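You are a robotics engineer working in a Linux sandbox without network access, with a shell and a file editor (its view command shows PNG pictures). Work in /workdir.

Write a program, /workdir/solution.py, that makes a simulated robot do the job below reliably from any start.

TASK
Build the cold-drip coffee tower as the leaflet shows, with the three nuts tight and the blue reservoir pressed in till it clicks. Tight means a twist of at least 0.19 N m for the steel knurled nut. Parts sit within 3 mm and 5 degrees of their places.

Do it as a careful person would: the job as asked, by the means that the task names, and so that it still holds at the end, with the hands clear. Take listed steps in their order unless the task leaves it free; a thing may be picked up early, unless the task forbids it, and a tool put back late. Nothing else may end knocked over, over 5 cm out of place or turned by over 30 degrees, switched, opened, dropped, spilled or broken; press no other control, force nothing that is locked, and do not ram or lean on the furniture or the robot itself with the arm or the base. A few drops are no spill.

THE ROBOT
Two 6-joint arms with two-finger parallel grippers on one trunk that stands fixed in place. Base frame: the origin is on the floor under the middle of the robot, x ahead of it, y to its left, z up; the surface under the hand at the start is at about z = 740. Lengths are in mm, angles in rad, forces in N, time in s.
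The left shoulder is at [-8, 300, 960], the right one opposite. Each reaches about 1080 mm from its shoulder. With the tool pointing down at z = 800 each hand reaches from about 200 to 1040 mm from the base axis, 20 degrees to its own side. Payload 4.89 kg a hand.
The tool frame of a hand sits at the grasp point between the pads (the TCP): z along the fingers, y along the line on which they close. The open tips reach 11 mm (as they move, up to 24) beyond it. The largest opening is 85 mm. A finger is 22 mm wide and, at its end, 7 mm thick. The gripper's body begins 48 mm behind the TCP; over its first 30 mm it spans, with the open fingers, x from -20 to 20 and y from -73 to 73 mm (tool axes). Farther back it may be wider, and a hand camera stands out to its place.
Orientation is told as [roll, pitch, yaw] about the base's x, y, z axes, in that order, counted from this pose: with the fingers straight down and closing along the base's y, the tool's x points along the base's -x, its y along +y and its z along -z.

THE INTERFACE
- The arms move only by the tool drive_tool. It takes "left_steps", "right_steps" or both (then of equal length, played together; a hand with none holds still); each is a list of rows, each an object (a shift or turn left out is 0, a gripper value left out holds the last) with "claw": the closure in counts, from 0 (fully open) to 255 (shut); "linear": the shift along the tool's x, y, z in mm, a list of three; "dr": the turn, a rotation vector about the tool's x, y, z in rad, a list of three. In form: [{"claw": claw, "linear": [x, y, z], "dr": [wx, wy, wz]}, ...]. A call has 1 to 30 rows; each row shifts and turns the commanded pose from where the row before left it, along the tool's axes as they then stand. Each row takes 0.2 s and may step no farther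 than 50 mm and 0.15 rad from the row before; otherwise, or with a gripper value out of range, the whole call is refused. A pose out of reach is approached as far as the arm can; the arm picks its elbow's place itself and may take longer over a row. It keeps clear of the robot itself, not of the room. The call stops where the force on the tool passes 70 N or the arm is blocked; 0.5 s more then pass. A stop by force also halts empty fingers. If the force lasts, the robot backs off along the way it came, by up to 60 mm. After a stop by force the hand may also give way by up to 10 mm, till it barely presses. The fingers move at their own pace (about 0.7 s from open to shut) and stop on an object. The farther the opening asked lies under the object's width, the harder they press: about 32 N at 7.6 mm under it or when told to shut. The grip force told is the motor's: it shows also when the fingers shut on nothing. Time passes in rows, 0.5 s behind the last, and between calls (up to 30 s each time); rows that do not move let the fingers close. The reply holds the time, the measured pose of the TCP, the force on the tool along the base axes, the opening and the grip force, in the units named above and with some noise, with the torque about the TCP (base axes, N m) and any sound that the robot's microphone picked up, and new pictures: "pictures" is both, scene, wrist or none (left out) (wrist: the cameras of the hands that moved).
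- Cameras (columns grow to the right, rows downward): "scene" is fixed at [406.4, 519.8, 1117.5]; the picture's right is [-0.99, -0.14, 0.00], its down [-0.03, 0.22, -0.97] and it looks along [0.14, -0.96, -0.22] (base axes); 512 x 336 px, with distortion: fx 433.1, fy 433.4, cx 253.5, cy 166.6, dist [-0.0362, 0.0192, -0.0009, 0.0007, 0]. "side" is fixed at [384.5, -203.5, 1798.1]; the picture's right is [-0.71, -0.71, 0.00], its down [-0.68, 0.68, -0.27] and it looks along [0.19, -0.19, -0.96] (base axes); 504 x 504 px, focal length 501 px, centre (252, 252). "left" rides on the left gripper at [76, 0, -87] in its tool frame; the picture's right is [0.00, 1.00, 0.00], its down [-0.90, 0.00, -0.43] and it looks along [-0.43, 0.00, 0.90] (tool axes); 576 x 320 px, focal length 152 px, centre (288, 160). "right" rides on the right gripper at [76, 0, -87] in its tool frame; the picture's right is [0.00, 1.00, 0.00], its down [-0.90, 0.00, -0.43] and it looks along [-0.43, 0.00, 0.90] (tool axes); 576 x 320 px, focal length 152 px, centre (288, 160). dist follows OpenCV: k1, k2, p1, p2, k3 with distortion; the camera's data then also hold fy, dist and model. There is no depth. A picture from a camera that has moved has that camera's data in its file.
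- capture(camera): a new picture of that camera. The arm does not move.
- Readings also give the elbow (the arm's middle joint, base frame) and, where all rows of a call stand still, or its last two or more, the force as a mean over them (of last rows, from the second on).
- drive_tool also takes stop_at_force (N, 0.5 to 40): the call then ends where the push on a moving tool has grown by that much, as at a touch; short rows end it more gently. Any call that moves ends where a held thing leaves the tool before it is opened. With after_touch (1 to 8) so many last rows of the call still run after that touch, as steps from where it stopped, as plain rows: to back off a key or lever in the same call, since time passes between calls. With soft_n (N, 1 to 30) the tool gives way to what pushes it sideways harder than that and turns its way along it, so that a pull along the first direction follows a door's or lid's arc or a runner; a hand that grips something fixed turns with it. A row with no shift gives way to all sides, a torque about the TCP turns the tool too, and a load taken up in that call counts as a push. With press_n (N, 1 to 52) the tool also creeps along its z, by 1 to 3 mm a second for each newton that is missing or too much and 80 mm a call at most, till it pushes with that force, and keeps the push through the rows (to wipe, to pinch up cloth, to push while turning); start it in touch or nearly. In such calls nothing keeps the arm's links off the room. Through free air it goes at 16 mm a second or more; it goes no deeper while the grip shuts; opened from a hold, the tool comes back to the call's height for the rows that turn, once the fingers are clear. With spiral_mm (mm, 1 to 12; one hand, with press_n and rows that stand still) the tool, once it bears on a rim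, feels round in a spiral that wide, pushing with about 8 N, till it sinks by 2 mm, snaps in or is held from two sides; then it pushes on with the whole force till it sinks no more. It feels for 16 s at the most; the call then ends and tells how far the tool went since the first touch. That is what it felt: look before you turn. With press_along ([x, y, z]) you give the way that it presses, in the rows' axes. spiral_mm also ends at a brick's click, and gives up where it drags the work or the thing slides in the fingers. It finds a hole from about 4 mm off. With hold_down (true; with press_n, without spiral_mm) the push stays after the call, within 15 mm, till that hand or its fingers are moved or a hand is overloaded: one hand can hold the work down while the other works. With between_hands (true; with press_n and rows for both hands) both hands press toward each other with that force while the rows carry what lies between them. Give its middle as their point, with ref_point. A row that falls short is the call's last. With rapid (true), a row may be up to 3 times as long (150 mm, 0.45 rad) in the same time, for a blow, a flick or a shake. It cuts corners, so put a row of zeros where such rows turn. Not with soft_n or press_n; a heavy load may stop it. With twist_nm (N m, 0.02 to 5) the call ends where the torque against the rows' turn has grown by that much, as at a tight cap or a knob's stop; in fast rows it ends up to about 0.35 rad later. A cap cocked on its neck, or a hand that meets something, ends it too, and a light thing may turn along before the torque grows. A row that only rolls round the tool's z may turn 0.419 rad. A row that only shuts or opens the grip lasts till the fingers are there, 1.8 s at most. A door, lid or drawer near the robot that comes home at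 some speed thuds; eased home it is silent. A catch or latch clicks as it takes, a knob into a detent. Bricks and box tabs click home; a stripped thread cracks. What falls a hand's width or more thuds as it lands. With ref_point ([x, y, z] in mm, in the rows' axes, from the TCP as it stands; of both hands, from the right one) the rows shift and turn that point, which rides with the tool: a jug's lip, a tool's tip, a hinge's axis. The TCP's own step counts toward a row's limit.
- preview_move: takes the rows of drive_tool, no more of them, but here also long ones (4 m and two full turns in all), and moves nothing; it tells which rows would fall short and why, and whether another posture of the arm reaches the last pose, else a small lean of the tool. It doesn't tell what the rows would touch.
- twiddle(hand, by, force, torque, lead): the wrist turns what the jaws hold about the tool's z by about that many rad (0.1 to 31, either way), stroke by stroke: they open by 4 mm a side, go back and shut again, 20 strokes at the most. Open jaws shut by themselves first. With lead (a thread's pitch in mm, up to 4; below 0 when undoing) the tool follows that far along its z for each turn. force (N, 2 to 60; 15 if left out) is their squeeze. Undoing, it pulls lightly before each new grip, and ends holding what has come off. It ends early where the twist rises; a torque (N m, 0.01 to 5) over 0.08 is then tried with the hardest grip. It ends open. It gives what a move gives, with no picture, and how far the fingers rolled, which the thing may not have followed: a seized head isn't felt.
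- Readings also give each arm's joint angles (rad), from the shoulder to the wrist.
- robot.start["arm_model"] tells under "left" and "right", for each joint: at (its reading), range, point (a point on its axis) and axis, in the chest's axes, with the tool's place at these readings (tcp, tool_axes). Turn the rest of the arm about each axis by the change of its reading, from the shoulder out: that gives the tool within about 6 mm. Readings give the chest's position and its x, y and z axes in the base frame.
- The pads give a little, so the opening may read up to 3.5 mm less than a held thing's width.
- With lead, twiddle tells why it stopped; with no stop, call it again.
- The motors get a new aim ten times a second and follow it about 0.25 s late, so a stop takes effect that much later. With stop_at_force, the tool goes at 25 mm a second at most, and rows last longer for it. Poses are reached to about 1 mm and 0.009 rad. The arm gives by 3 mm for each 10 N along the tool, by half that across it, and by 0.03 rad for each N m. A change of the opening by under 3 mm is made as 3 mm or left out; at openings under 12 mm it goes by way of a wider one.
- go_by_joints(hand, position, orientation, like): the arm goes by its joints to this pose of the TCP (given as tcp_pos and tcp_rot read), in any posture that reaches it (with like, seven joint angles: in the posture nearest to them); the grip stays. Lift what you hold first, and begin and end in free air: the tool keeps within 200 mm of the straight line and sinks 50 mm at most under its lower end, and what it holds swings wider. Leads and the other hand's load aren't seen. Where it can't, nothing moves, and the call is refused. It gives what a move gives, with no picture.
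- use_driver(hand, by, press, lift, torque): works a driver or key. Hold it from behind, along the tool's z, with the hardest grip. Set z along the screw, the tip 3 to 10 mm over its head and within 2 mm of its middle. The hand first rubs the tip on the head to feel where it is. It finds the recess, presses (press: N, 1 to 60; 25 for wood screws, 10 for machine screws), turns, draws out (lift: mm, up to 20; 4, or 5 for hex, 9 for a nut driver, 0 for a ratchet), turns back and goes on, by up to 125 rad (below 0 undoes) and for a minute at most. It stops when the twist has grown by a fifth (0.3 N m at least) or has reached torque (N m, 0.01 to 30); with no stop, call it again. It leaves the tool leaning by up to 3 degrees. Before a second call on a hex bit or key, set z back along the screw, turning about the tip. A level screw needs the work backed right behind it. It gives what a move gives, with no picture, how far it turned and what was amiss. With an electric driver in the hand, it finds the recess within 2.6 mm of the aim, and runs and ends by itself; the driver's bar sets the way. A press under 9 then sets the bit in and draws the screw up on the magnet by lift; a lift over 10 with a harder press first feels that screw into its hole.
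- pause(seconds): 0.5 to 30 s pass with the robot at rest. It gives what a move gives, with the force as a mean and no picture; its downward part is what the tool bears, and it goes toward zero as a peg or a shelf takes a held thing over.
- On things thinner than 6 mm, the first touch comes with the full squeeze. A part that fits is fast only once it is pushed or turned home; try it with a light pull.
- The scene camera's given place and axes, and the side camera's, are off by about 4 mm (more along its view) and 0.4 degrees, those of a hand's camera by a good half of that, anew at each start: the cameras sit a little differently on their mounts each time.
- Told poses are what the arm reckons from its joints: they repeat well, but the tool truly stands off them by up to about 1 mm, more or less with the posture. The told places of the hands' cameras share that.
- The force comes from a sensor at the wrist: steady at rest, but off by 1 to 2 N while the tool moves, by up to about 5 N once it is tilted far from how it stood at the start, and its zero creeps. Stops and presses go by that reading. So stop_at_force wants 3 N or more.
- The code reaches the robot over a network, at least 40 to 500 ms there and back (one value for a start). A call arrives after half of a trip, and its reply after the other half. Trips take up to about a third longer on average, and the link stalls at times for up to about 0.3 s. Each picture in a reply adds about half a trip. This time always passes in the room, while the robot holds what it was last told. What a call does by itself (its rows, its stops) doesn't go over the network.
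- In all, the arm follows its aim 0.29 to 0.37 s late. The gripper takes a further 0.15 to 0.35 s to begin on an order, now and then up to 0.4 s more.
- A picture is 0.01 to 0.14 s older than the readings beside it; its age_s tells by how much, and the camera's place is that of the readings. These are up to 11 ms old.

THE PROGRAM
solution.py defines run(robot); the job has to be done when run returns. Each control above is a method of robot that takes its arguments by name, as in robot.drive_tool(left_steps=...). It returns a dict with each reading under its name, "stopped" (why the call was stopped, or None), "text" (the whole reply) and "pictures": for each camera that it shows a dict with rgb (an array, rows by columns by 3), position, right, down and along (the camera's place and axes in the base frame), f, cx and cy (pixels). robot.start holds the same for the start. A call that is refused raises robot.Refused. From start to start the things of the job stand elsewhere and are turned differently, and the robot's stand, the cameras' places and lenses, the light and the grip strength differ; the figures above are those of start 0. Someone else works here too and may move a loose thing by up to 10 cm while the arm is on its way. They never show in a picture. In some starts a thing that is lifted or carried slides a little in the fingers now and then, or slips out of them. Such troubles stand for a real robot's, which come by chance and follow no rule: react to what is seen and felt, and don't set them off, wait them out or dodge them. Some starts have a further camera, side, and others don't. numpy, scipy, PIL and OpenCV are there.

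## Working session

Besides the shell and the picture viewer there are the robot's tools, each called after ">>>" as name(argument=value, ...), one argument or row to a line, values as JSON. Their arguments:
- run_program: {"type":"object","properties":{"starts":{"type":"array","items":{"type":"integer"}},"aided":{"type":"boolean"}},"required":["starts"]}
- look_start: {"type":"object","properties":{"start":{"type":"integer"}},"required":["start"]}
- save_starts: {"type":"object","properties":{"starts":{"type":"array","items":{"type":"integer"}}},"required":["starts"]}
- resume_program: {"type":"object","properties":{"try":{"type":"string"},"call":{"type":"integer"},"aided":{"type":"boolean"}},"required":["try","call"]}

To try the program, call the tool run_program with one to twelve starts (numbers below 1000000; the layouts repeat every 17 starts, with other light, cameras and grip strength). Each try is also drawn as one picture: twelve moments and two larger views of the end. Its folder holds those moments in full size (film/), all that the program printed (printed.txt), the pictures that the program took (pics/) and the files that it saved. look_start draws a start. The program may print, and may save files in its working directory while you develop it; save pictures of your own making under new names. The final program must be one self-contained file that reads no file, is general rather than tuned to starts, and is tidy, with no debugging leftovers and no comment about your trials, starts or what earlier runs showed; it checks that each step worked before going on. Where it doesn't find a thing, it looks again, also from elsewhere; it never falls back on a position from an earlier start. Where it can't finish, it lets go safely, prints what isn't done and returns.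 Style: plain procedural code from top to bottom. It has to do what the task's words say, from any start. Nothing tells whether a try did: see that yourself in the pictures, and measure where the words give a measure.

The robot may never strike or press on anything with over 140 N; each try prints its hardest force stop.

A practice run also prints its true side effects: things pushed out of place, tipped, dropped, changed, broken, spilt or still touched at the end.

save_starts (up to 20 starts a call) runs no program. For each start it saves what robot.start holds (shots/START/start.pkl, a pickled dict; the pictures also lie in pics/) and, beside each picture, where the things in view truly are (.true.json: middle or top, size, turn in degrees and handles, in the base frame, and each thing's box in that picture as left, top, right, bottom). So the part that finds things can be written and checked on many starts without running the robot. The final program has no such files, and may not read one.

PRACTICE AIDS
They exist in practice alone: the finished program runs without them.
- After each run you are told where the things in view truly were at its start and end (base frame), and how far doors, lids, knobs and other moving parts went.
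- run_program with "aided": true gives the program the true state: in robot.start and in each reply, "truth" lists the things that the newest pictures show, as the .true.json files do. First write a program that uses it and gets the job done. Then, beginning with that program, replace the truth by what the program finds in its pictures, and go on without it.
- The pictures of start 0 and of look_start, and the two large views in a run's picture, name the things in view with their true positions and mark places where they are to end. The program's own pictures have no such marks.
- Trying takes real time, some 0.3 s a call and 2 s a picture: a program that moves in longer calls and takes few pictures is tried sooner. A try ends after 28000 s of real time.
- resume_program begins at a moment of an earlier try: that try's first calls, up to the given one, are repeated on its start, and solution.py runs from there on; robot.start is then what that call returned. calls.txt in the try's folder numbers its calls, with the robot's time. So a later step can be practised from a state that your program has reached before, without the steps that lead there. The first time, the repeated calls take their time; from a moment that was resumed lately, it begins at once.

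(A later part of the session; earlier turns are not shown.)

```bash
cd /workdir && ls && wc -l src/*.py && cat mk && cat src/70_run.py
```

```text
__pycache__
ba.pkl
ba.py
base.py
cal.py
col.py
cols.pkl
data
data_old
dev_geo.py
dev_hooks.py
dev_lost.py
dev_main.py
dev_peek.py
dev_prev.py
dev_track.py
dims.py
dims2.py
e1.py
e2.py
e3.py
e4.py
e5.py
e6.py
e7.py
e8.py
ed.py
fake.py
fing.pkl
fing.py
fitcol.py
geo.py
handcases.pkl
kin.py
label.py
labels.pkl
lg
lib.py
mk
mkhand.py
par.sh
pics
plotc.py
q.py
rp.py
runs
sc.py
shots
showf.py
solution.py
src
src_016
src_017
src_018
src_019
src_020
start0
summ.py
t1.py
t2.py
t3.py
t4.py
t5.py
tedge.py
tedge2.py
tedge3.py
tfake.py
tfind.py
tflip.py
tflip2.py
tflip3.py
th3.py
th4.py
th5.py
thand.py
thand0.pkl
thand1.pkl
thand2.py
tih3.py
tih4.py
tih5.py
tinh.py
tinh2.py
tmap.py
tmat.py
tmc.py
tmc2.py
tmc3.py
tmem.py
tmount.py
tnb.py
towers.pkl
towers.py
tplan.py
tr.py
tseat.py
tseat2.py
tsim.py
tslide.py
tsmoke.py
tst.py
ttow.py
tup.py
v
viz.py
    87 src/00_head.py
   132 src/05_parts.py
   135 src/10_arm.py
    83 src/20_move.py
    66 src/25_route.py
   178 src/30_see.py
   333 src/35_find.py
   103 src/40_world.py
   209 src/45_look.py
   130 src/50_plan.py
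   181 src/55_choose.py
   360 src/60_act.py
   191 src/70_run.py
  2188 total
#!/bin/bash
# usage: ./mk [dev_main.py] -> solution.py (with dev lines); ./mk final -> clean
cd /workdir; cat src/*.py dev_hooks.py > lib.py
if [ "$1" = final ]; then cat src/*.py | grep -v '  # dev$' > solution.py
elif [ -n "$1" ]; then cat lib.py "$1" > solution.py; else cp lib.py solution.py; fi
python3 -m py_compile solution.py


# ---------------------------------------------------------------- the job

FASTENINGS = {"nut": screw_down, "reservoir": press_home}


def set_down(job, hold):
    held = job["held"]
    travel(job, shifted(hold["pose"] @ np.linalg.inv(held["in_tool"]), hold["rise"] * UP), rest=2)
    see_in_hand(job, [look(job)])
    tool = tool_for(job, hold["pose"])
    if not feel_to(job, shifted(tool, 6 * UP), 5, 5):
        feel_to(job, shifted(tool, -6 * UP), 1.0, 3.5)
    let_go(job, hold["opening"], hold["back"])
    rise_clear(job)
    held.update(pose=hold["pose"], inspected=abs(hold["pose"][2, 2]) > 0.999)


def push_free(job, thing):
    """Shoves a thing that cannot be gripped where it is."""
    start, end = plan_push(job, thing)
    note("push", thing["kind"], np.round(start[:3, 3]), np.round(end[:3, 3] - start[:3, 3]), np.round(start[:3, 2], 2))  # dev
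    travel(job, shifted(start, rise_to_safety(start, hand_balls(0)) * UP), opening=0)
    if not feel_to(job, start, 5, 5):
        feel_to(job, end, 3, 8)
        feel_to(job, between(job["aim"], start, 0.1), 3, 8)
    rise_clear(job, 10)


def free_hand(job):
    """Brings the hand up out of trouble, and puts down what it still holds."""
    held = job["held"]
    if has_lost_grip(job):
        job.update(held=None, unsure=held_at(job))
        forget(job, [held])
        set_opening(job, held["grip"]["width"] + WIDER_TO_LET_GO)
    if rise_clear(job, 12) and job["held"]:
        let_go(job, held["grip"]["width"] + WIDER_TO_LET_GO)
        forget(job, [held])
        rise_clear(job, 12)
    if job["tower_in_doubt"]:
        find_tower_again(job)
    if job["held"]:
        world, grip = surroundings(job, [held]), dict(held["grip"], tool=np.linalg.inv(held["in_tool"]))
        holds = (best_hold(held["kind"], pose, grip, WIDER_TO_TAKE, world) for pose in parking_poses(job, held))
        set_down(job, next(filter(None, holds), dict(held["taken"], pose=held["taken"]["tool"] @ held["in_tool"])))


def home_of(job, step):
    """Where a step's part ends up."""
    return shifted(seat_of(job, step), (NUT_HOME - step["height"]) * UP * (step["kind"] == "nut"))


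def seek_on_tower(job, step, views):
    """Seeks a step's part at its place and above it; gives it as a fitted thing or a loose one, or else None.

    It has to show about as well as the tower does, or somewhat less if it was felt to sit or lies behind glass."""
    kind, home = step["kind"], home_of(job, step)
    part, screens = {"kind": kind, "pose": home, "placed": True}, screens_of(job, {"kind": kind})
    motion, tower_score = max((fit_tower(dict(job, things=job["things"] + added), views, 1.5, 0.01, (4, 3, 2))
                               for added in ([part], [])), key=lambda result: result[1])
    fits = []
    for height in np.arange(0, step["entry"] + 15, 6):
        guess = shifted(motion @ home, height * UP)
        pose, score = fit(views, kind, guess, np.diag([1, 1, 1.5, 0.03, 0.03, 0.005]), screens, (4, 3, 2))
        fits.append((pose, score + 0.5 * colour_match(views, kind, pose, screens)))
    pose, score = max(fits, key=lambda result: result[1] + 0.06 * (result is fits[0]))
    note(f"  seen {fits[0][1]:.2f} rest {max(s for _, s in fits[1:]):.2f}", np.round(pose[:3, 3] - (motion @ home)[:3, 3], 1), round(differs(kind, pose, motion @ home), 1))  # dev
    yardstick = max(tower_score, 0.6 * job["sharpness"])
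    if differs(kind, pose, motion @ home) < 3.5 and (job["fastened"] or kind not in FASTENINGS):
        if score < yardstick * (0.7 if job["fastened"] else 0.8 if kind == "filter" else 1.0):
            return None
        shift_tower(job, motion)
        note("  seated", true_offset(job, dict(part, pose=home_of(job, step))))  # dev
        return dict(part, pose=home_of(job, step))
    return {"kind": kind, "pose": pose, "score": score, "inspected": True} if score > 1.1 * yardstick else None


def look_again(job, step):
    """Looks where something went wrong; tells whether the step's part has ended up in its place all the same."""
    kind, spot = step["kind"], job["unsure"]
    if np.linalg.norm((spot - tower_pose(job)[:3, 3])[:2]) < 110:
        views = measure_tower(job)
        part = kind in missing(job) and seek_on_tower(job, step, views + look_around(job, middle_of(kind, home_of(job, step)), 3))
        if part:
            job["things"].append(part)
            return "placed" in part
    search_near(job, spot)
    return False


def fit_part(job, step, plan):
    """Takes the held part to its seat, fastens it and lets go; tells whether it is then seen there."""
    thing, seat = job["held"], seat_of(job, step)
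    job.update(heard="", unsure=seat[:3, 3], fastened=False)
    insert(job, step, plan["put"])
    if step["kind"] in FASTENINGS:
        FASTENINGS[step["kind"]](job)
    job["fastened"] = True
    forget(job, [thing])
    let_go(job, max(plan["put"]["opening"], gap(job)))
    rise_clear(job, also=solids_at(step["kind"], home_of(job, step)))
    set_opening(job, 85)
    part = seek_on_tower(job, step, [look(job)]) or {}
    job["things"] += [part] * ("placed" in part)
    return "placed" in part


def make_move(job, step):
    """Makes the next move toward a step; tells whether the step is done."""
    kind = step["kind"]
    if not any(thing["kind"] == kind for thing in loose_parts(job)):
        find_missing(job, [kind])
    if not any(thing["kind"] == kind for thing in loose_parts(job)):
        job["unsure"] = seat_of(job, step)[:3, 3]
        raise Trouble(f"no {kind} is to be found")
    thing, plan, final = choose_move(job, step)
    job["unsure"] = middle_of(thing["kind"], thing["pose"])
    if not thing.get("inspected") and (not plan or thing["score"] < GOOD_MATCH or thing["pose"][2, 2] < 0.999):
        return False
    if not plan:
        job["failed"].clear()
        push_free(job, thing)
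        return False
    note(thing["kind"], "final" if final else "park", plan["grip"]["lean"], f"{plan['take']['room']:.0f}/{plan['put']['room']:.0f}", np.round(thing["pose"][:3, 3]), f"tilt {np.degrees(np.arccos(min(thing['pose'][2, 2], 1))):.0f} t={job['reply']['time']:.0f}")  # dev
    job["failed"].append((thing["kind"], plan["grip"]["lean"]))
    pick_up(job, thing, plan["grip"], plan["take"])
    job["failed"].clear()
    if final:
        return fit_part(job, step, plan)
    set_down(job, plan["put"])
    job["unsure"] = None
    return False


def do_step(job, step):
    """Works at a step till it is seen to be done. After each trouble it looks again, after every third at the whole bench."""
    job.update(unsure=None, fastened=False, failed=[])
    troubles, upset = 0, False
    if step["kind"] == "plate":
        measure_tower(job)
    for _ in range(24):
        try:
            if upset:
                free_hand(job)
            if upset and troubles % 3 == 0:
                survey(job)
            upset = False
            if job["unsure"] is not None and look_again(job, step):
                return
            job["unsure"] = None
            if make_move(job, step):
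                return
        except (Trouble, ValueError, job["robot"].Refused) as trouble:
            print(f"{step['kind']}: {trouble}")
            dev_trouble(job)  # dev
            troubles, upset = troubles + 1, True
            if troubles > 9:
                break
    raise Trouble(f"the {step['kind']} could not be fitted")


def move_left_hand_aside(robot):
    start = tool_pose(robot.start, "left")
    raised = frame([*start[:2, 3], max(start[2, 3], 1100)], start[:3, :3])
    rows = rows_through(start, line(start, raised, 45) + line(raised, frame([450, 250, 1300], start[:3, :3]), 45))
    for first in range(0, len(rows), 30):
        robot.drive_tool(left_steps=rows[first:first + 30])


def run(robot):
    job = {"robot": robot, "reply": robot.start, "aim": tool_pose(robot.start), "things": [], "held": None, "heard": "",
           "tower_in_doubt": False}
    done = 0
    try:
        move_left_hand_aside(robot)
        first_survey(job)
        find_missing(job, KIT)
        for step in LEAFLET:
            do_step(job, step)
            done += 1
        print("The tower is built.")
    except (Trouble, ValueError, robot.Refused) as trouble:
        print(f"Giving up: {trouble}. Not fitted: {', '.join(step['kind'] for step in LEAFLET[done:])}.")
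    try:
        if job["things"]:
            free_hand(job)
            travel(job, frame(job["home"] + [-110, -160, 300], tool_axes(0, 0)))
    except (Trouble, ValueError, robot.Refused) as trouble:
        print(f"The hand could not be cleared: {trouble}")
```

```bash
cd /workdir && cat src/60_act.py
```

```text
# ---------------------------------------------------------------- taking and putting

def feel_to(job, goal, step, limit, rest=0):
    """Moves toward the goal till the tool meets something; tells whether it did."""
    stopped = drive(job, rows_through(job["aim"], line(job["aim"], goal, step)) + [{}] * rest, stop_at_force=limit)
    note("  feel", np.round(here(job)[:3, 3] - goal[:3, 3], 1), force(job), stopped[:14]) if stopped else None  # dev
    check_grip(job)
    return bool(stopped)


def has_lost_grip(job):
    return job["held"] is not None and not -5.0 < gap(job) - job["held"]["grip"]["width"] < 2.5


def check_grip(job):
    if has_lost_grip(job):
        raise Trouble(f"the {job['held']['kind']} is not between the fingers")


def confirm(job, thing, views):
    """Checks that the newest view shows a thing where it was thought to be; gives the small motion by which it is off."""
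    kind, pose, screens = thing["kind"], thing["pose"], screens_of(job, thing)
    resting = at_rest(kind, pose) is not None
    freedom = np.diag([0.7, 0.7, 0.4, 0, 0, 0.01] if resting else [1, 1, 1, 0.02, 0.02, 0.02])
    near, score = fit(views[-1:], kind, pose, freedom, screens, (3, 2, 2))
    far, far_score = fit(views[-1:], kind, pose, freedom * ([6, 6, 1, 1, 1, 6] if resting else 6), screens, (7, 5, 3, 2))
    match = colour_match(views[-1:], kind, near, screens)
    note(f"  confirm {score:.2f} {far_score:.2f} {match:.2f}", np.round(near[:3, 3] - pose[:3, 3], 1), *[np.round(far[:3, 3] - pose[:3, 3], 1)] * int(far_score > score + 0.05))  # dev
    if score + 0.5 * match < 0.72 * job["sharpness"] or (far_score > score + 0.14 and differs(kind, near, far) > 3.5):
        raise Trouble(f"the {kind} is not where it was")
    return fit(views, kind, pose, freedom, screens, (3, 2, 2))[0] @ np.linalg.inv(pose)


def check_way_up(job, thing, views):
    """A squat part looks much the same either way up, so that is checked from close by."""
    kind, pose = thing["kind"], thing["pose"]
    if kind in SQUAT and abs(pose[2, 2]) > 0.999:
        fits = [fit(views, kind, guess, SLIDING, screens_of(job, thing), (4, 3, 2)) for guess in (pose, upended(kind, pose))]
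        note("  way up", round(pose[2, 2]), *[f"{score:.2f}" for _, score in fits])  # dev
        if fits[1][1] > fits[0][1] + (-0.04 if kind == "nut" and pose[2, 2] > 0 else 0.06):
            thing["pose"], job["unsure"] = fits[1][0], None
            raise Trouble(f"the {kind} stands the other way up")


def pinched(kind, in_tool):
    """A thing's pose in the tool once the pads have centred it and turned it flat against themselves."""
    if kind in STEPS:
        middle, axis = middle_of(kind, in_tool), unit(in_tool[:3, 2] * [1, 0, 1])
    else:
        middle, axis = carry(in_tool, [45, 0, 6]), unit(in_tool[:3, 2] * [1, 0, 1])
    side = np.array([0, np.sign(in_tool[1, 1]), 0])
    axes = np.stack([np.cross(side, axis), side, axis], 1)
    return frame(middle * [1, 0, 1] - axes @ carry(np.linalg.inv(in_tool), middle), axes)


def reach_for(job, thing, grip, hold):
    """Brings the open fingers round a thing, looking at it twice on the way; gives the motion by which it was off."""
    kind, tool = thing["kind"], hold["pose"] @ grip["tool"]
    outside = shifted(tool, -hold["back"] * tool[:3, 2])
    travel(job, shifted(outside, hold["rise"] * UP), rest=2, opening=hold["opening"])
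    views = [look(job)]
    if feel_to(job, shifted(confirm(job, thing, views) @ outside, (25 if hold["back"] else 45) * UP), 5, 6):
        raise Trouble(f"something is in the way to the {kind}")
    views.append(look(job))
    check_way_up(job, thing, views)
    motion = confirm(job, thing, views)
    thing["pose"] = motion @ thing["pose"]
    if any(feel_to(job, motion @ goal, 4, 5) for goal in [outside] * bool(hold["back"]) + [tool]):
        if apart(here(job), motion @ tool)[0] > 2.5:
            raise Trouble(f"the fingers met something at the {kind}")
        move(job, shifted(here(job), 1.2 * UP))
    return motion


def pick_up(job, thing, grip, hold):
    kind, motion = thing["kind"], reach_for(job, thing, grip, hold)
    before = here(job)
    drive(job, [{"claw": 255}])
    in_tool = pinched(kind, np.linalg.inv(before) @ motion @ hold["pose"])
    thing.update(grip=grip, taken=dict(hold, tool=before), gripped=in_tool, in_tool=in_tool)
    job["held"] = thing
    note(f"  grip gap {gap(job):.1f} of {grip['width']}", force(job))  # dev
    check_grip(job)
    if feel_to(job, nudged(job, 10 * UP), 2.5, 15):
        move(job, before)
        let_go(job, hold["opening"])
        raise Trouble(f"the {kind} does not come free")
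    dev_drop(job, hold)  # dev
    move(job, nudged(job, (hold["rise"] - 9) * UP), 14, rest=2)
    if see_in_hand(job, [look(job)], 1.0) < 0.45 * job["sharpness"] and len(job["failed"]) < 2:
        raise Trouble(f"the {kind} does not show between the fingers as it should")


def between_pads(held, tool):
    return carry(tool, [0, 0, finger_tip(held["grip"]["width"]) - 8])


def held_poses(held, tool, views, doubt):
    """The poses that a held thing may have, fitted to the views: as last seen, as first gripped, then slid, swung and upended."""
    kind, pose, (x, y, z) = held["kind"], tool @ held["in_tool"], tool[:3, :3].T
    pads = between_pads(held, tool)

    def fitted(guess, shift, angle, reaches, slide=np.zeros(3)):
        lever = pads - middle_of(kind, guess)
        freedom = [np.r_[way, 0, 0, 0] for way in (shift * x, 0.15 * y, shift * z, slide)] \
            + [np.r_[np.cross(lever, axis), axis] for axis in (angle * y, 0.002 * x, 0.002 * z)]
        return fit(views, kind, guess, np.array(freedom), (), reaches)

    swing = 0.015 if kind == "sleeve" else 0.005
    yield fitted(pose, 0.6 * doubt, swing * doubt, (3, 2, 2))
    yield fitted(tool @ held["gripped"], 0.6 * doubt, swing * doubt, (3, 2, 2))
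    pad_face = pads + np.array([across * x + along * z for across in range(-11, 12, 2) for along in range(-30, 9, 2)])
    down, first_down = (unit(way - y * (way @ y)) for way in (-UP, -tool[:3, :3] @ held["taken"]["tool"][2, :3]))
    for way, farthest in [(down, 70), (first_down, 30 * (down @ first_down < 0.95)), (np.cross(y, down), 12), (np.cross(down, y), 12)]:
        for slid in (shifted(pose, length * way) for length in range(2, farthest, 3)):
            if min(distance_to(solid, pad_face).min() for solid in solids_at(kind, slid)) < 1.5:
                yield fitted(slid, 0.5, 1.5 * swing, (3, 2, 2), 1.5 * way)
    for angle in (-0.3, -0.18, -0.08, 0, 0.08, 0.18, 0.3):
        yield fitted(frame(pads, turn(angle * y)) @ shifted(pose, -pads), 0.7, 0.04, (4, 3, 2))
    if kind in SQUAT:
        yield fitted(upended(kind, pose), 0.7, swing, (3, 2, 2))


def unlikeliness(kind, pads, known, pose):
    """How much has to speak for a held thing having shifted from a known pose to this one; its weight mostly takes it down."""
    distance, angle = apart(frame(pads), pose @ np.linalg.inv(known) @ frame(pads))
    sideways = angle < 0.05 and unit(middle_of(kind, pose) - middle_of(kind, known))[2] > -0.6
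    return 0.07 + 0.0023 * min(distance, 30) + 0.28 * min(angle, 0.35) * (kind != "plate") + 0.035 * sideways


def see_in_hand(job, views, doubt=0.4):
    """Corrects how the held thing sits between the fingers, and tells how well its edges then match the views."""
    check_grip(job)
    held, tool = job["held"], here(job)
    kind, pads, views = held["kind"], between_pads(held, tool), [dict(view, pose=tool @ job["mount"]) for view in views]
    poses, scores = zip(*held_poses(held, tool, views, doubt))
    by_colour = 0.12 if MADE_OF[kind] == "glass" else 0 if MADE_OF[kind] in PALE else 0.32
    matches = scores + by_colour * np.array([colour_match(views, kind, pose, []) for pose in poses])
    shown = np.array([in_sight(views[-1], outline(kind, pose, views[-1]["pose"][:3, 3])[0], []).sum() for pose in poses])
    evidence = shown / (shown + 10) * (matches - 0.65 * matches.max())
    evidence[1:] -= [0.02] + [min(unlikeliness(kind, pads, known, pose) for known in poses[:2]) for pose in poses[2:]]
    best = np.argmax(evidence)
    note(f"  in hand {scores[0]:.2f}", np.round(poses[0][:3, 3] - (tool @ held["in_tool"])[:3, 3], 1), *[f"-> #{best} +{evidence[best] - evidence[0]:.2f} {np.round(poses[best][:3, 3] - poses[0][:3, 3], 1)} a{apart(poses[best], poses[0])[1]:.2f}"] * int(best > 0))  # dev
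    held["in_tool"] = np.linalg.inv(tool) @ poses[best]
    return scores[best]


def tool_for(job, pose):
    """The pose of the tool that brings the held thing to this pose, as it now sits in the fingers."""
    held = job["held"]
    tool = pose @ np.linalg.inv(held["in_tool"])
    room = room_for(way_out(tool, 0, 60), held["grip"]["width"] + WIDER_TO_LET_GO, surroundings(job, [held], True))
    if room.min() < LEAST_ROOM - 2:
        raise Trouble(f"the {held['kind']} has shifted so that the hand has no room")
    return tool


def seen_seat(job, step, views):
    """The seat where these views show it, which makes up for what the arm is off by in this posture."""
    motion, score = fit_tower(job, views, 1.2, 0.01, (4, 3, 2))
    mouth = carry(seat_of(job, step), step["entry"] * UP)
    seen = carry(motion, mouth)
    if score < 0.65 * job["sharpness"] or np.linalg.norm(seen - mouth) > 3.5:
        return None
    receiver = receiver_of(job, step)
    if receiver["kind"] != "tower":
        guess, screens = motion @ receiver["pose"], solids_for(thing for thing in built(job) if thing is not receiver)
        pose, score = fit([past_load(job, view) for view in views], receiver["kind"], guess, np.diag([0.7, 0.7, 0.4, 0, 0, 0]), screens, (3, 2))
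        note(f"  receiver {score:.2f}", np.round(pose[:3, 3] - guess[:3, 3], 1))  # dev
        seen += pose[:3, 3] - guess[:3, 3]
    shift_tower(job, motion)
    return frame(seen - step["entry"] * UP, tower_pose(job)[:3, :3])


def rise_clear(job, limit=None, also=()):
    """Goes straight up till the fingers are free to open and shut; with a force limit, it tells whether it got stuck."""
    balls = carried_balls(job) if job["held"] else np.concatenate([hand_balls(85), hand_balls(40), hand_balls(0)])
    column = [nudged(job, height * UP) for height in range(0, 400, 10)]
    rooms = clearance(column, balls, solids_of(job) + list(also))
    top = column[np.argmax(rooms >= min(12, rooms.max()))] if rooms.max() > 0 else column[0]
    return feel_to(job, top, 5, limit) if limit else move(job, top, 12)


def find_tower_again(job):
    """Seeks the tower from so high up that it cannot be hit, wherever it may have been pushed."""
    job["tower_in_doubt"] = True
    rise_clear(job, 12)
    motion, score = locate_tower(job, look_around(job, carry(tower_pose(job), 60 * UP), 3), 330)
    if score > 0.55 * job["sharpness"] and differs("tower", tower_pose(job), motion @ tower_pose(job)) > 3:
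        shift_tower(job, motion)
    job["tower_in_doubt"] = False


def let_go(job, opening, back=0):
    held = job["held"]
    held["pose"] = here(job) @ held["in_tool"]
    job["held"] = None
    set_opening(job, opening)
    if back:
        feel_to(job, nudged(job, -back * here(job)[:3, 2]), 5, 10)
    note(f"  opened {gap(job):.1f}", force(job))  # dev
    feel_to(job, nudged(job, 20 * UP), 4, 10)


def held_at(job):
    """Where the foot of the held thing is."""
    return (here(job) @ job["held"]["in_tool"])[:3, 3]


def aim_for(job, foot):
    """The commanded pose that takes the foot of the held thing to this point, without a turn."""
    return frame(foot - held_at(job) + here(job)[:3, 3], job["aim"][:3, :3])


def explains_heights(offsets, landings):
    """How well each place of the hole explains the heights of the landings, on a flat rim or on one with a bevel."""
    distances = np.linalg.norm((offsets[..., None, :] - landings)[..., :2], axis=-1)
    misses = [np.array(landings)[:, 2] - slope * np.minimum(distances, 2.4) for slope in (0, 1.1)]
    return sum(np.prod((1 + (miss - miss.mean(-1, keepdims=True)) ** 2) ** -2.5, -1) for miss in misses)


def enter(job, step, seat):
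    """Lowers the held thing past the rim that takes it; each landing on the rim rules out the places round it."""
    held, mouth, sink = job["held"], carry(seat, step["entry"] * UP), min(step["entry"] / 2, 4.0)
    offsets, landings = floor_grid((-8, -8), (8.1, 8.1), 0.25) * [1, 1, 0], []
    along_view = unit((mouth - (here(job) @ CAMERA)[:3, 3]) * [1, 1, 0])
    belief = (1 + (offsets @ along_view / 3.0) ** 2 + (offsets @ np.cross(UP, along_view) / 1.6) ** 2) ** -2.5
    for attempt in range(24):
        hope = belief * explains_heights(offsets, landings) if landings else belief
        offset = offsets.reshape(-1, 3)[np.argmax(gaussian_filter(hope, 2.5))]
        follow(job, [aim_for(job, [*(mouth + offset)[:2], held_at(job)[2]])])
        touched = feel_to(job, aim_for(job, mouth + offset - (sink + 1.5) * UP), 0.8, step["poke"])
        landed = held_at(job) - mouth
        note("  poke", np.round([landed @ along_view, landed @ np.cross(UP, along_view), landed[2]], 1))  # dev
        if not touched or landed[2] < -sink:
            return
        landings.append(landed)
        for place, doubt in ((landed * [1, 1, 0], 0.85), (offset, 0.4)):
            belief *= 1 - doubt * np.exp(-(np.linalg.norm(offsets - place, axis=-1) / 0.9) ** 4)
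        if landed[2] > 3:
            felt, landings = np.linalg.inv(here(job)) @ shifted(here(job) @ held["in_tool"], -landed[2] * UP), []
            held.update(gripped=felt, in_tool=felt)
        move(job, nudged(job, max(3.5 - landed[2], 3.5) * UP), rest=1)
        if attempt % 4 == 3 or landed[2] > 3:
            see_in_hand(job, [look(job)], 0.2)
    raise Trouble(f"the {held['kind']} finds no way in")


def lower_to(job, step, seat, unloaded):
    """Lowers the held thing bit by bit till it rests; it gives way to pushes from the side, and is wiggled where it catches."""
    wiggles, caught = 0, None
    while wiggles < 26:
        left = held_at(job)[2] - seat[2, 3]
        quick = left > 7 and not wiggles
        touched = feel_to(job, nudged(job, -(min(left - 4, 25) if quick else min(left + 6, 12)) * UP), 3 if quick else 1, 4.5, rest=2)
        if touched:
            drive(job, [{}] * 2)
        push, now = (force(job) - unloaded) * [1, 1, 0], held_at(job)[2] - seat[2, 3]
        note(f"  down {now:.1f}" + "T" * touched, *[np.round(push[:2], 1)] * int(np.linalg.norm(push) > 0.8))  # dev
        near_enough = 2.5 if wiggles < 4 else 40 if step["kind"] == "sleeve" else min(step["entry"] - 3, 12)
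        if now < -5 or (touched and now < near_enough and np.linalg.norm(push) < 2.5):
            return
        if not touched or not wiggles or now < caught[1] - 2:
            wiggles, caught = 0, (job["aim"], now)
        if np.linalg.norm(push) > 0.8:
            move(job, nudged(job, unit(push) * min(0.35 * np.linalg.norm(push), 1.2)))
            caught = (job["aim"], now)
        if touched:
            wiggles += 1
            foot, side = held_at(job), spun(frame(), 137 * wiggles)[:3, 0] * (0.5 + 0.035 * wiggles)
            twist = turn((0.006 + 0.0004 * wiggles) * (wiggles % 3 - 1) * (wiggles > 3) * (step["kind"] == "plate") * UP)
            follow(job, [nudged(job, 2 * UP), frame(foot + side + 2 * UP, twist) @ shifted(caught[0], -foot)])
    raise Trouble(f"the {step['kind']} does not go down")


def aside(job, tool):
    """A pose beside this one from which much of the tower shows past the hand and its load."""
    poses = [shifted(tool, 60 * way + height * UP) for way in ring(0) for height in (0, 30)]
    view, counts = past_load(job, job["view"]), []
    for pose, room in zip(poses, clearance(poses, carried_balls(job), solids_of(job))):
        eye = pose @ job["mount"]
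        points = outline("tower", tower_pose(job), eye[:3, 3])[0]
        counts.append((room > 13) * in_sight(dict(view, pose=eye), points, []).sum() / np.linalg.norm(eye[:3, 3] - points.mean(0)))
    return poses[np.argmax(counts)] if max(counts) else tool


def hover(job, step, hold):
    """Brings the held thing over its seat, and gives the pose in which it is to be let go, as that is seen from there."""
    placing = frame(step["fall"] * UP) @ hold["turned"]
    for _ in range(2):
        travel(job, aside(job, shifted(tool_for(job, seat_of(job, step) @ placing), hold["rise"] * UP)), rest=2)
        views = [look(job)]
        see_in_hand(job, views)
        seat = seen_seat(job, step, views)
        if seat is not None:
            tool = tool_for(job, seat @ placing)
            travel(job, shifted(tool, hold["rise"] * UP))
            if feel_to(job, shifted(tool, (step["entry"] - step["fall"] + 14) * UP), 5, 6, rest=2):
                raise Trouble("something is in the way to the seat")
            views.append(look(job))
            see_in_hand(job, views)
            seat = seen_seat(job, step, views)
        if seat is not None:
            return seat @ placing
        find_tower_again(job)
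        measure_tower(job)
    raise Trouble("the tower is not seen where it should be")


def insert(job, step, hold):
    """Carries the held thing to its seat on the tower and lowers it till it rests there."""
    goal = hover(job, step, hold)
    seat, tool = shifted(goal, -step["fall"] * UP), tool_for(job, goal)
    if step["kind"] == "nut" and tool[2, 2] > -0.995:
        raise Trouble("the nut is askew in the fingers")
    move(job, shifted(tool, (held_at(job)[2] - goal[2, 3]) * UP), rest=3)
    unloaded = force(job)
    enter(job, step, seat)
    if step["fall"]:
        feel_to(job, nudged(job, (goal[2, 3] - held_at(job)[2]) * UP), 3, 5)
    else:
        lower_to(job, step, seat, unloaded)
    note("  seat", np.round(held_at(job) - seat[:3, 3], 1))  # dev


def twiddle(job, by, **options):
    """Turns the held nut by about this angle; tells why that was stopped, if it was."""
    job["reply"] = job["robot"].twiddle(hand="right", by=by, force=15, lead=np.copysign(1.25, by), **options)
    job["aim"] = here(job)
    note("  twiddle", np.round(here(job)[:3, 3], 1), job["reply"]["stopped"], job["reply"].get("fingers rolled"), job["reply"].get("heard"), gap(job))  # dev
    return job["reply"]["stopped"]


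def screw_down(job):
    """Runs the nut down its thread till it is tight; one that binds early is taken off again."""
    rolled, stopped = 0.0, None
    while not stopped and rolled < 60:
        stopped = twiddle(job, 31, torque=NUT_TORQUE)
        rolled += max(abs(job["reply"]["fingers rolled"]), 1)
    if stopped and "torque asked" in stopped and rolled > 25:
        return
    while stopped and rolled > -10 and not twiddle(job, -31):
        rolled -= max(abs(job["reply"]["fingers rolled"]), 1)
    drive(job, [{"claw": 255}])
    raise Trouble("the nut does not screw down")


def press_home(job):
    """Presses the reservoir into the dripper till it is heard to snap in."""
    down = (here(job)[:3, :3].T @ -UP).tolist()
    for options in ({"press_n": 32}, {"press_n": 36, "spiral_mm": 3}, {"press_n": 45}):
        if "snap" in job["heard"] or "click" in job["heard"]:
            return
        drive(job, [{}] * 10, press_along=down, **options)
        job["aim"] = here(job)
        note("  press", np.round(here(job)[:3, 3], 1), job["reply"]["stopped"], force(job), job["heard"])  # dev
    if "snap" not in job["heard"] and "click" not in job["heard"]:
        raise Trouble("the reservoir does not click in")
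```

```bash
cd /workdir && cat src/00_head.py src/05_parts.py src/20_move.py src/25_route.py
```

```text
"""Builds the cold-drip coffee tower with the right arm, guided by its wrist camera and force sensor."""
from functools import lru_cache
from itertools import product

import cv2
import numpy as np
from scipy.ndimage import gaussian_filter, map_coordinates
from scipy.optimize import least_squares
from scipy.sparse.csgraph import dijkstra
from scipy.spatial import ConvexHull
from scipy.spatial.transform import Rotation

UP = np.array([0.0, 0.0, 1.0])
TABLE = 740.0
POINTING_DOWN = np.diag([-1.0, 1.0, -1.0])


class Trouble(Exception):
    """A step did not work out."""


# ---------------------------------------------------------------- frames

def frame(position=(0, 0, 0), axes=None):
    result = np.eye(4)
    result[:3, 3] = position
    if axes is not None:
        result[:3, :3] = axes
    return result


def turn(vector):
    return Rotation.from_rotvec(vector).as_matrix()


def turn_vector(axes):
    return Rotation.from_matrix(axes).as_rotvec()


def unit(vector):
    return vector / np.maximum(np.linalg.norm(vector, axis=-1, keepdims=True), 1e-9)


def carry(pose, points):
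    """Takes points from a pose's own frame to the outer frame."""
    return np.asarray(points, float) @ pose[:3, :3].T + pose[:3, 3]


def shifted(pose, shift):
    return frame(pose[:3, 3] + shift, pose[:3, :3])


def spun(pose, degrees):
    """The pose turned about its own z."""
    return pose @ frame(axes=turn(np.radians(degrees) * UP))


def tool_axes(yaw, lean):
    """Fingers down and turned by yaw; a positive lean (degrees) lowers the camera's side."""
    return turn(np.radians(yaw) * UP) @ turn([0, -np.radians(lean), 0]) @ POINTING_DOWN


def axes_along(axis):
    """The least turn that takes z to this axis."""
    cross = np.cross(UP, unit(axis))
    if np.linalg.norm(cross) < 1e-6:
        return np.eye(3) if axis[2] > 0 else np.diag([1.0, -1.0, -1.0])
    return turn(unit(cross) * np.arctan2(np.linalg.norm(cross), unit(axis)[2]))


def between(start, end, share):
    return frame(start[:3, 3] + share * (end[:3, 3] - start[:3, 3]),
                 start[:3, :3] @ turn(share * turn_vector(start[:3, :3].T @ end[:3, :3])))


def apart(one, other):
    """Distance in mm and angle in rad between two poses."""
    return np.linalg.norm(one[:3, 3] - other[:3, 3]), np.linalg.norm(turn_vector(one[:3, :3].T @ other[:3, :3]))


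def line(start, end, step=12.0, angle=0.08):
    """Poses along the straight way from start to end, without the start."""
    distance, rotation = apart(start, end)
    count = int(np.ceil(max(distance / step, rotation / angle, 1e-6)))
    return [between(start, end, (k + 1) / count) for k in range(count)]


# ---------------------------------------------------------------- the kit

# Turned parts, the right way up: their steps (radius, from, to) and the mouths of their bores (radius, height).
STEPS = {
    "carafe": [(28, 0, 72)],
    "sleeve": [(8, 0, 84)],
    "cylinder": [(11.5, 0, 16), (25, 16, 62)],
    "filter": [(20.3, 0, 6), (2.7, 6, 25), (5.8, 25, 35)],
    "spreader": [(20, 0, 6.5), (26, 6.5, 18)],
    "nut": [(7.5, 0, 9), (12.3, 9, 19)],
    "dripper": [(2.3, 0, 11), (10.5, 11, 24), (17, 24, 41.5)],
    "reservoir": [(8, 0, 12), (28, 12, 78)],
    "cover": [(22, 0, 6.5), (29, 6.5, 12), (8.8, 12, 27.5)]}
MOUTHS = {"sleeve": [(5.0, 0), (5.0, 84)], "spreader": [(20.7, 18)], "nut": [(3.8, 0), (3.8, 19)], "dripper": [(8.6, 41.5)],
          "reservoir": [(25, 78)]}
SQUAT = ("nut", "spreader")
CYLINDER_BORE = 22.0
SPIGOTS = {"cylinder": 16, "dripper": 24, "reservoir": 12}
ROD_CIRCLE, ROD_TOP, BASE_TOP = 56.0, 226.5, 20.2
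ARMS = [spun(frame(), angle) @ frame([ROD_CIRCLE, 0, 0]) for angle in (0, 120, 240)]
BAR_HOLES = [frame([x, 0, 0]) for x in (-85, 0, 85)]
RACK_PEGS = [frame([x, y, 0]) for x in (-47, 0, 47) for y in (-27.5, 27.5)]
KIT = ["bar", "rack", "carafe", "cylinder", "filter", "spreader", "dripper", "reservoir", "cover"] \
    + 6 * ["sleeve"] + 2 * ["plate"] + 3 * ["nut"]


def block(pose, half_sizes):
    return {"round": False, "pose": pose, "half": np.array(half_sizes, float)}


def drum(pose, radius, low, high, bore=-np.inf):
    return {"round": True, "pose": pose @ frame([0, 0, (low + high) / 2]), "bore": bore,
            "half": np.array([radius, radius, (high - low) / 2])}


SOLIDS = {kind: [drum(frame(), *step) for step in steps] for kind, steps in STEPS.items()}
SOLIDS["plate"] = [drum(frame(), 31.3, 0, 12)] + [drum(arm, 13.4, 0, 12) for arm in ARMS] \
    + [block(arm @ frame([-16, 0, 6]), (16, 13.4, 6)) for arm in ARMS]
SOLIDS["tower"] = [drum(frame(), 74.9, 0, BASE_TOP)] + [drum(arm, 4, BASE_TOP, ROD_TOP) for arm in ARMS]
SOLIDS["bar"] = [block(frame([0, 0, 13]), (112.5, 24, 13))]
SOLIDS["rack"] = [block(frame([0, 0, 6]), (62.3, 42.3, 6))]
HOLES = {kind: [(frame([0, 0, height]), radius) for radius, height in MOUTHS.get(kind, [])] for kind in SOLIDS}
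HOLES["plate"] = [(shifted(place, height * UP), radius) for height in (0, 12)
                  for place, radius in [(frame(), 12.7)] + [(arm, 4.7) for arm in ARMS]]
HOLES["tower"] = [(frame(BASE_TOP * UP), 29.3)]
HOLES["bar"] = [(shifted(hole, 26 * UP), radius) for hole, radius in zip(BAR_HOLES, (12.5, 8.8, 12.5))]


def solids_at(kind, pose):
    return [dict(solid, pose=pose @ solid["pose"]) for solid in SOLIDS[kind]]


def distance_to(solid, points):
    local = np.abs((points - solid["pose"][:3, 3]) @ solid["pose"][:3, :3])
    if solid["round"]:
        radial = np.hypot(local[..., 0], local[..., 1])
        over = np.stack([np.maximum(radial - solid["half"][1], solid["bore"] - radial), local[..., 2] - solid["half"][2]], -1)
    else:
        over = local - solid["half"]
    return np.linalg.norm(np.maximum(over, 0), axis=-1) + np.minimum(over.max(-1), 0)


def first_hit(solid, eye, points, grown=0.0):
    """At which share of the way from the eye to each point the solid begins; infinite where it is missed."""
    axes, half = solid["pose"][:3, :3], solid["half"] + grown
    start, way = (eye - solid["pose"][:3, 3]) @ axes, (points - eye) @ axes + 1e-9
    near, far = (-np.sign(way) * half - start) / way, (np.sign(way) * half - start) / way
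    if solid["round"]:
        square = (way[..., :2] ** 2).sum(-1)
        middle = -(way[..., :2] @ start[:2]) / square
        spread = middle ** 2 - (start[:2] @ start[:2] - half[0] ** 2) / square
        spread = np.where(spread > 0, np.sqrt(np.abs(spread)), -1.0)
        near[..., :2], far[..., :2] = (middle - spread)[..., None], (middle + spread)[..., None]
    near, far = near.max(-1), far.min(-1)
    return np.where((near < far) & (far > 0), near, np.inf)


def ring(radius, spacing=3.0):
    """Unit vectors round a circle of this radius."""
    angles = np.linspace(0, 2 * np.pi, int(np.clip(2 * np.pi * radius / spacing, 12, 72)), endpoint=False)
    return np.c_[np.cos(angles), np.sin(angles), 0 * angles]


def creases(kind):
    """Points on the sharp edges of a kind of thing, each with the edge's direction and the way out of the thing."""
    rows = []
    for solid in SOLIDS[kind]:
        length, width, height = solid["half"]
        if solid["round"]:
            out = ring(length)
            rim = out * length
        else:
            sides = [([x, sign * width, 0], [0, sign, 0]) for sign in (-1, 1) for x in np.arange(2 - length, length, 4)] \
                + [([sign * length, y, 0], [sign, 0, 0]) for sign in (-1, 1) for y in np.arange(2 - width, width, 4)]
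            rim, out = np.array(sides, float).transpose(1, 0, 2)
        for sign in (-1, 1):
            beside = carry(solid["pose"], rim + 0.5 * out + sign * (height - 0.5) * UP)
            bare = np.min([distance_to(other, beside) for other in SOLIDS[kind]], 0) > 0.1
            ways = out @ solid["pose"][:3, :3].T
            rows.append(np.stack([carry(solid["pose"], rim + sign * height * UP), np.cross(UP, ways), ways], 1)[bare])
    for place, radius in HOLES[kind]:
        out = ring(radius, 2.0)
        rows.append(np.stack([place[:3, 3] + radius * out, np.cross(UP, out), -out], 1))
    return np.concatenate(rows)


CREASES = {kind: creases(kind) for kind in SOLIDS}


def outline(kind, pose, eye):
    """The edge points of a thing that face the eye, with their directions and ways out."""
    rows, local_eye = [CREASES[kind]], carry(np.linalg.inv(pose), eye)
    for solid in SOLIDS[kind]:
        radius, _, height = solid["half"]
        toward = (local_eye - solid["pose"][:3, 3]) * [1, 1, 0]
        share = radius / max(np.linalg.norm(toward), 1e-6)
        if solid["round"] and share < 0.9 and kind != "plate":
            levels = np.linspace(1.5 - height, height - 1.5, int(min(2 * height / 3 + 1, 36)))[:, None]
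            for sign in (-1, 1):
                out = share * unit(toward) + sign * np.sqrt(1 - share ** 2) * np.cross(UP, unit(toward))
                points = solid["pose"][:3, 3] + radius * out + levels * UP
                rows.append(np.stack([points, 0 * points + UP, 0 * points + out], 1))
    rows = np.concatenate(rows)
    seen = np.min([first_hit(solid, local_eye, rows[:, 0], -0.25) for solid in SOLIDS[kind]], 0) >= 1
    for place, radius in HOLES[kind] if kind == "plate" else ():
        rim = rows[:, 0] - place[:3, 3]
        far_face = rim + (local_eye - rows[:, 0]) * 12 / max(abs(local_eye[2] - place[2, 3]), 12)
        seen |= (np.linalg.norm(rim, axis=1) < radius + 0.1) & (np.linalg.norm(far_face[:, :2], axis=1) < radius - 0.5)
    rows = rows[seen] @ pose[:3, :3].T
    return rows[:, 0] + pose[:3, 3], rows[:, 1], rows[:, 2]


# ---------------------------------------------------------------- moving

def tool_pose(reply, hand="right"):
    return frame(reply[hand + "_tcp_pos"],
                 Rotation.from_euler("xyz", reply[hand + "_tcp_rot"]).as_matrix() @ POINTING_DOWN)


def here(job):
    return tool_pose(job["reply"])


def force(job):
    return np.array(job["reply"].get("right_mean force", job["reply"]["right_force"]), float)


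def gap(job):
    return job["reply"]["right_finger_gap"]


def claw_for(opening):
    return int(np.clip(round(255 * (1 - opening / 85)), 0, 255))


def rows_through(start, poses):
    rows = []
    for pose in poses:
        step = np.linalg.inv(start) @ pose
        rows.append({"linear": step[:3, 3].tolist(), "dr": turn_vector(step[:3, :3]).tolist()})
        start = pose
    return rows


def drive(job, rows, **options):
    """Plays rows on the right arm and tells why it was stopped, if it was.

    The commanded pose is never told, so it is reckoned along, and drawn toward the measured one the farther it goes."""
    for first in range(0, len(rows), 30):
        job["reply"] = job["robot"].drive_tool(right_steps=rows[first:first + 30], **options)
        job["heard"] += str(job["reply"].get("heard", ""))
        aims = [job["aim"]]
        for row in rows[first:first + 30]:
            aims.append(aims[-1] @ frame(row.get("linear", (0, 0, 0)), turn(row.get("dr", (0, 0, 0)))))
        if job["reply"]["stopped"]:
            way = [pose for start, end in zip(aims, aims[1:]) for pose in [start] + line(start, end, 0.3, 0.01)]
            aims.append(min(way, key=lambda pose: np.dot(apart(pose, here(job)), [1, 100])))
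        gone, off = np.dot(apart(aims[0], aims[-1]), [1, 100]), np.dot(apart(aims[-1], here(job)), [1, 100])
        job["aim"] = between(aims[-1], here(job), 1.0 if off > 3 else min(0.3 * (gone > 0.01) + gone / 200, 0.8))
        if job["reply"]["stopped"]:
            break
    return job["reply"]["stopped"]


def follow(job, poses, rest=0, **options):
    """Goes through the poses in free air."""
    stopped = drive(job, rows_through(job["aim"], poses) + [{}] * rest, **options)
    if stopped:
        job["tower_in_doubt"] = True
        raise Trouble(stopped)


def move(job, goal, step=45.0, rest=0, **options):
    follow(job, line(job["aim"], goal, step, 0.14), rest, **options)


def nudged(job, shift):
    return shifted(job["aim"], shift)


def set_opening(job, opening):
    drive(job, [{"claw": claw_for(opening)}])


def joint_line(start, end):
    """Poses, a row apart, along which all joints turn evenly from start to end."""
    first, last = joints_for([start, end])
    if np.isnan(first + last).any():
        return None
    fine = arm_points(np.linspace(first, last, 21))[-1]
    steps = np.array([apart(a, b) for a, b in zip(fine, fine[1:])])
    count = int(np.ceil(20 * max((steps / [42, 0.135]).max(), 1e-6)))
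    return list(arm_points(np.linspace(first, last, count + 1))[-1][1:-1]) + [end]


def finely(start, poses):
    """The same way with poses close enough together for a check of clearance."""
    return [between(a, b, share) for a, b in zip([start] + poses, poses) for share in (1 / 3, 2 / 3, 1)]


def find_route(start, goal, balls, solids, room=12.0):
    """The shortest clear way over a net of stopovers; its links are checked only when they are wanted."""
    end_rooms = np.minimum(clearance([start, goal], balls, solids, room) - 0.5, room)
    stops = [shifted(end, height * UP - back * end[:3, 2]) for end in (start, goal)
             for height, back in ((30, 0), (70, 0), (0, 50), (130, 0), (70, 70), (220, 0), (320, 0))]
    random = np.random.default_rng(0)
    for count in (12, 60, 200):
        for _ in range(count):
            middle = between(start, goal, random.uniform(0, 1))
            axes = middle[:3, :3] @ turn(random.normal(0, 0.35, 3))
            stops.append(frame(middle[:3, 3] + random.normal([0, 40, 130], 80),
                               axes if random.uniform() < 0.6 else tool_axes(random.uniform(-120, 120), 0)))
        nodes = [start, goal] + [pose for pose, free in zip(stops, clearance(stops, balls, solids)) if free > room + 2]
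        angles, places = joints_for(nodes), np.array(nodes)[:, :3, 3]
        if np.isnan(angles).any():
            return None
        cost = np.linalg.norm(places[:, None] - places, axis=2) + 150 * np.abs(angles[:, None] - angles).max(2) + 30
        links = {}
        for _ in range(3 * count + 40):
            before = dijkstra(cost, indices=0, return_predecessors=True)[1]
            if before[1] < 0:
                break
            chain = [1]
            while chain[0] != 0:
                chain.insert(0, before[chain[0]])
            for a, b in zip(chain, chain[1:]):
                if (a, b) not in links:
                    way = joint_line(nodes[a], nodes[b])
                    fine = finely(nodes[a], way)
                    wanted = np.full(len(fine), room)
                    for end in {a, b} & {0, 1}:
                        away = np.array([np.dot(apart(pose, nodes[end]), [1, 100]) for pose in fine])
                        wanted = np.minimum(wanted, end_rooms[end] + 0.15 * np.maximum(away - 10, 0))
                    if (clearance(fine, balls, solids, room + 1) < wanted).any():
                        cost[a, b] = cost[b, a] = 0
                        break
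                    links[a, b] = way
            else:
                return [links[link] for link in zip(chain, chain[1:])]
    return None


def way_up(pose, balls, solids):
    """The pose straight above this one where there first is room; the pose itself if rising does not help."""
    column = [shifted(pose, height * UP) for height in range(0, 300, 10)]
    rooms = clearance(column, balls, solids, 13)
    top = np.argmax(rooms > 12)
    return column[top] if top and rooms[:top + 1].min() > min(rooms[0], 3) - 1.5 else pose


def travel(job, goal, rest=0, opening=None):
    """Goes to the goal round everything that is known to stand in the way."""
    if opening is not None:
        set_opening(job, opening)
    balls, solids = carried_balls(job), solids_of(job)
    start, end = way_up(job["aim"], balls, solids), way_up(goal, balls, solids)
    legs = find_route(start, end, balls, solids)
    if legs is None:
        raise Trouble("no clear way")
    legs = [line(job["aim"], start, 20)] * (start is not job["aim"]) + legs + [line(end, goal, 15)] * (end is not goal)
    follow(job, [pose for leg in legs for pose in leg + leg[-1:]][:-1], rest)
```

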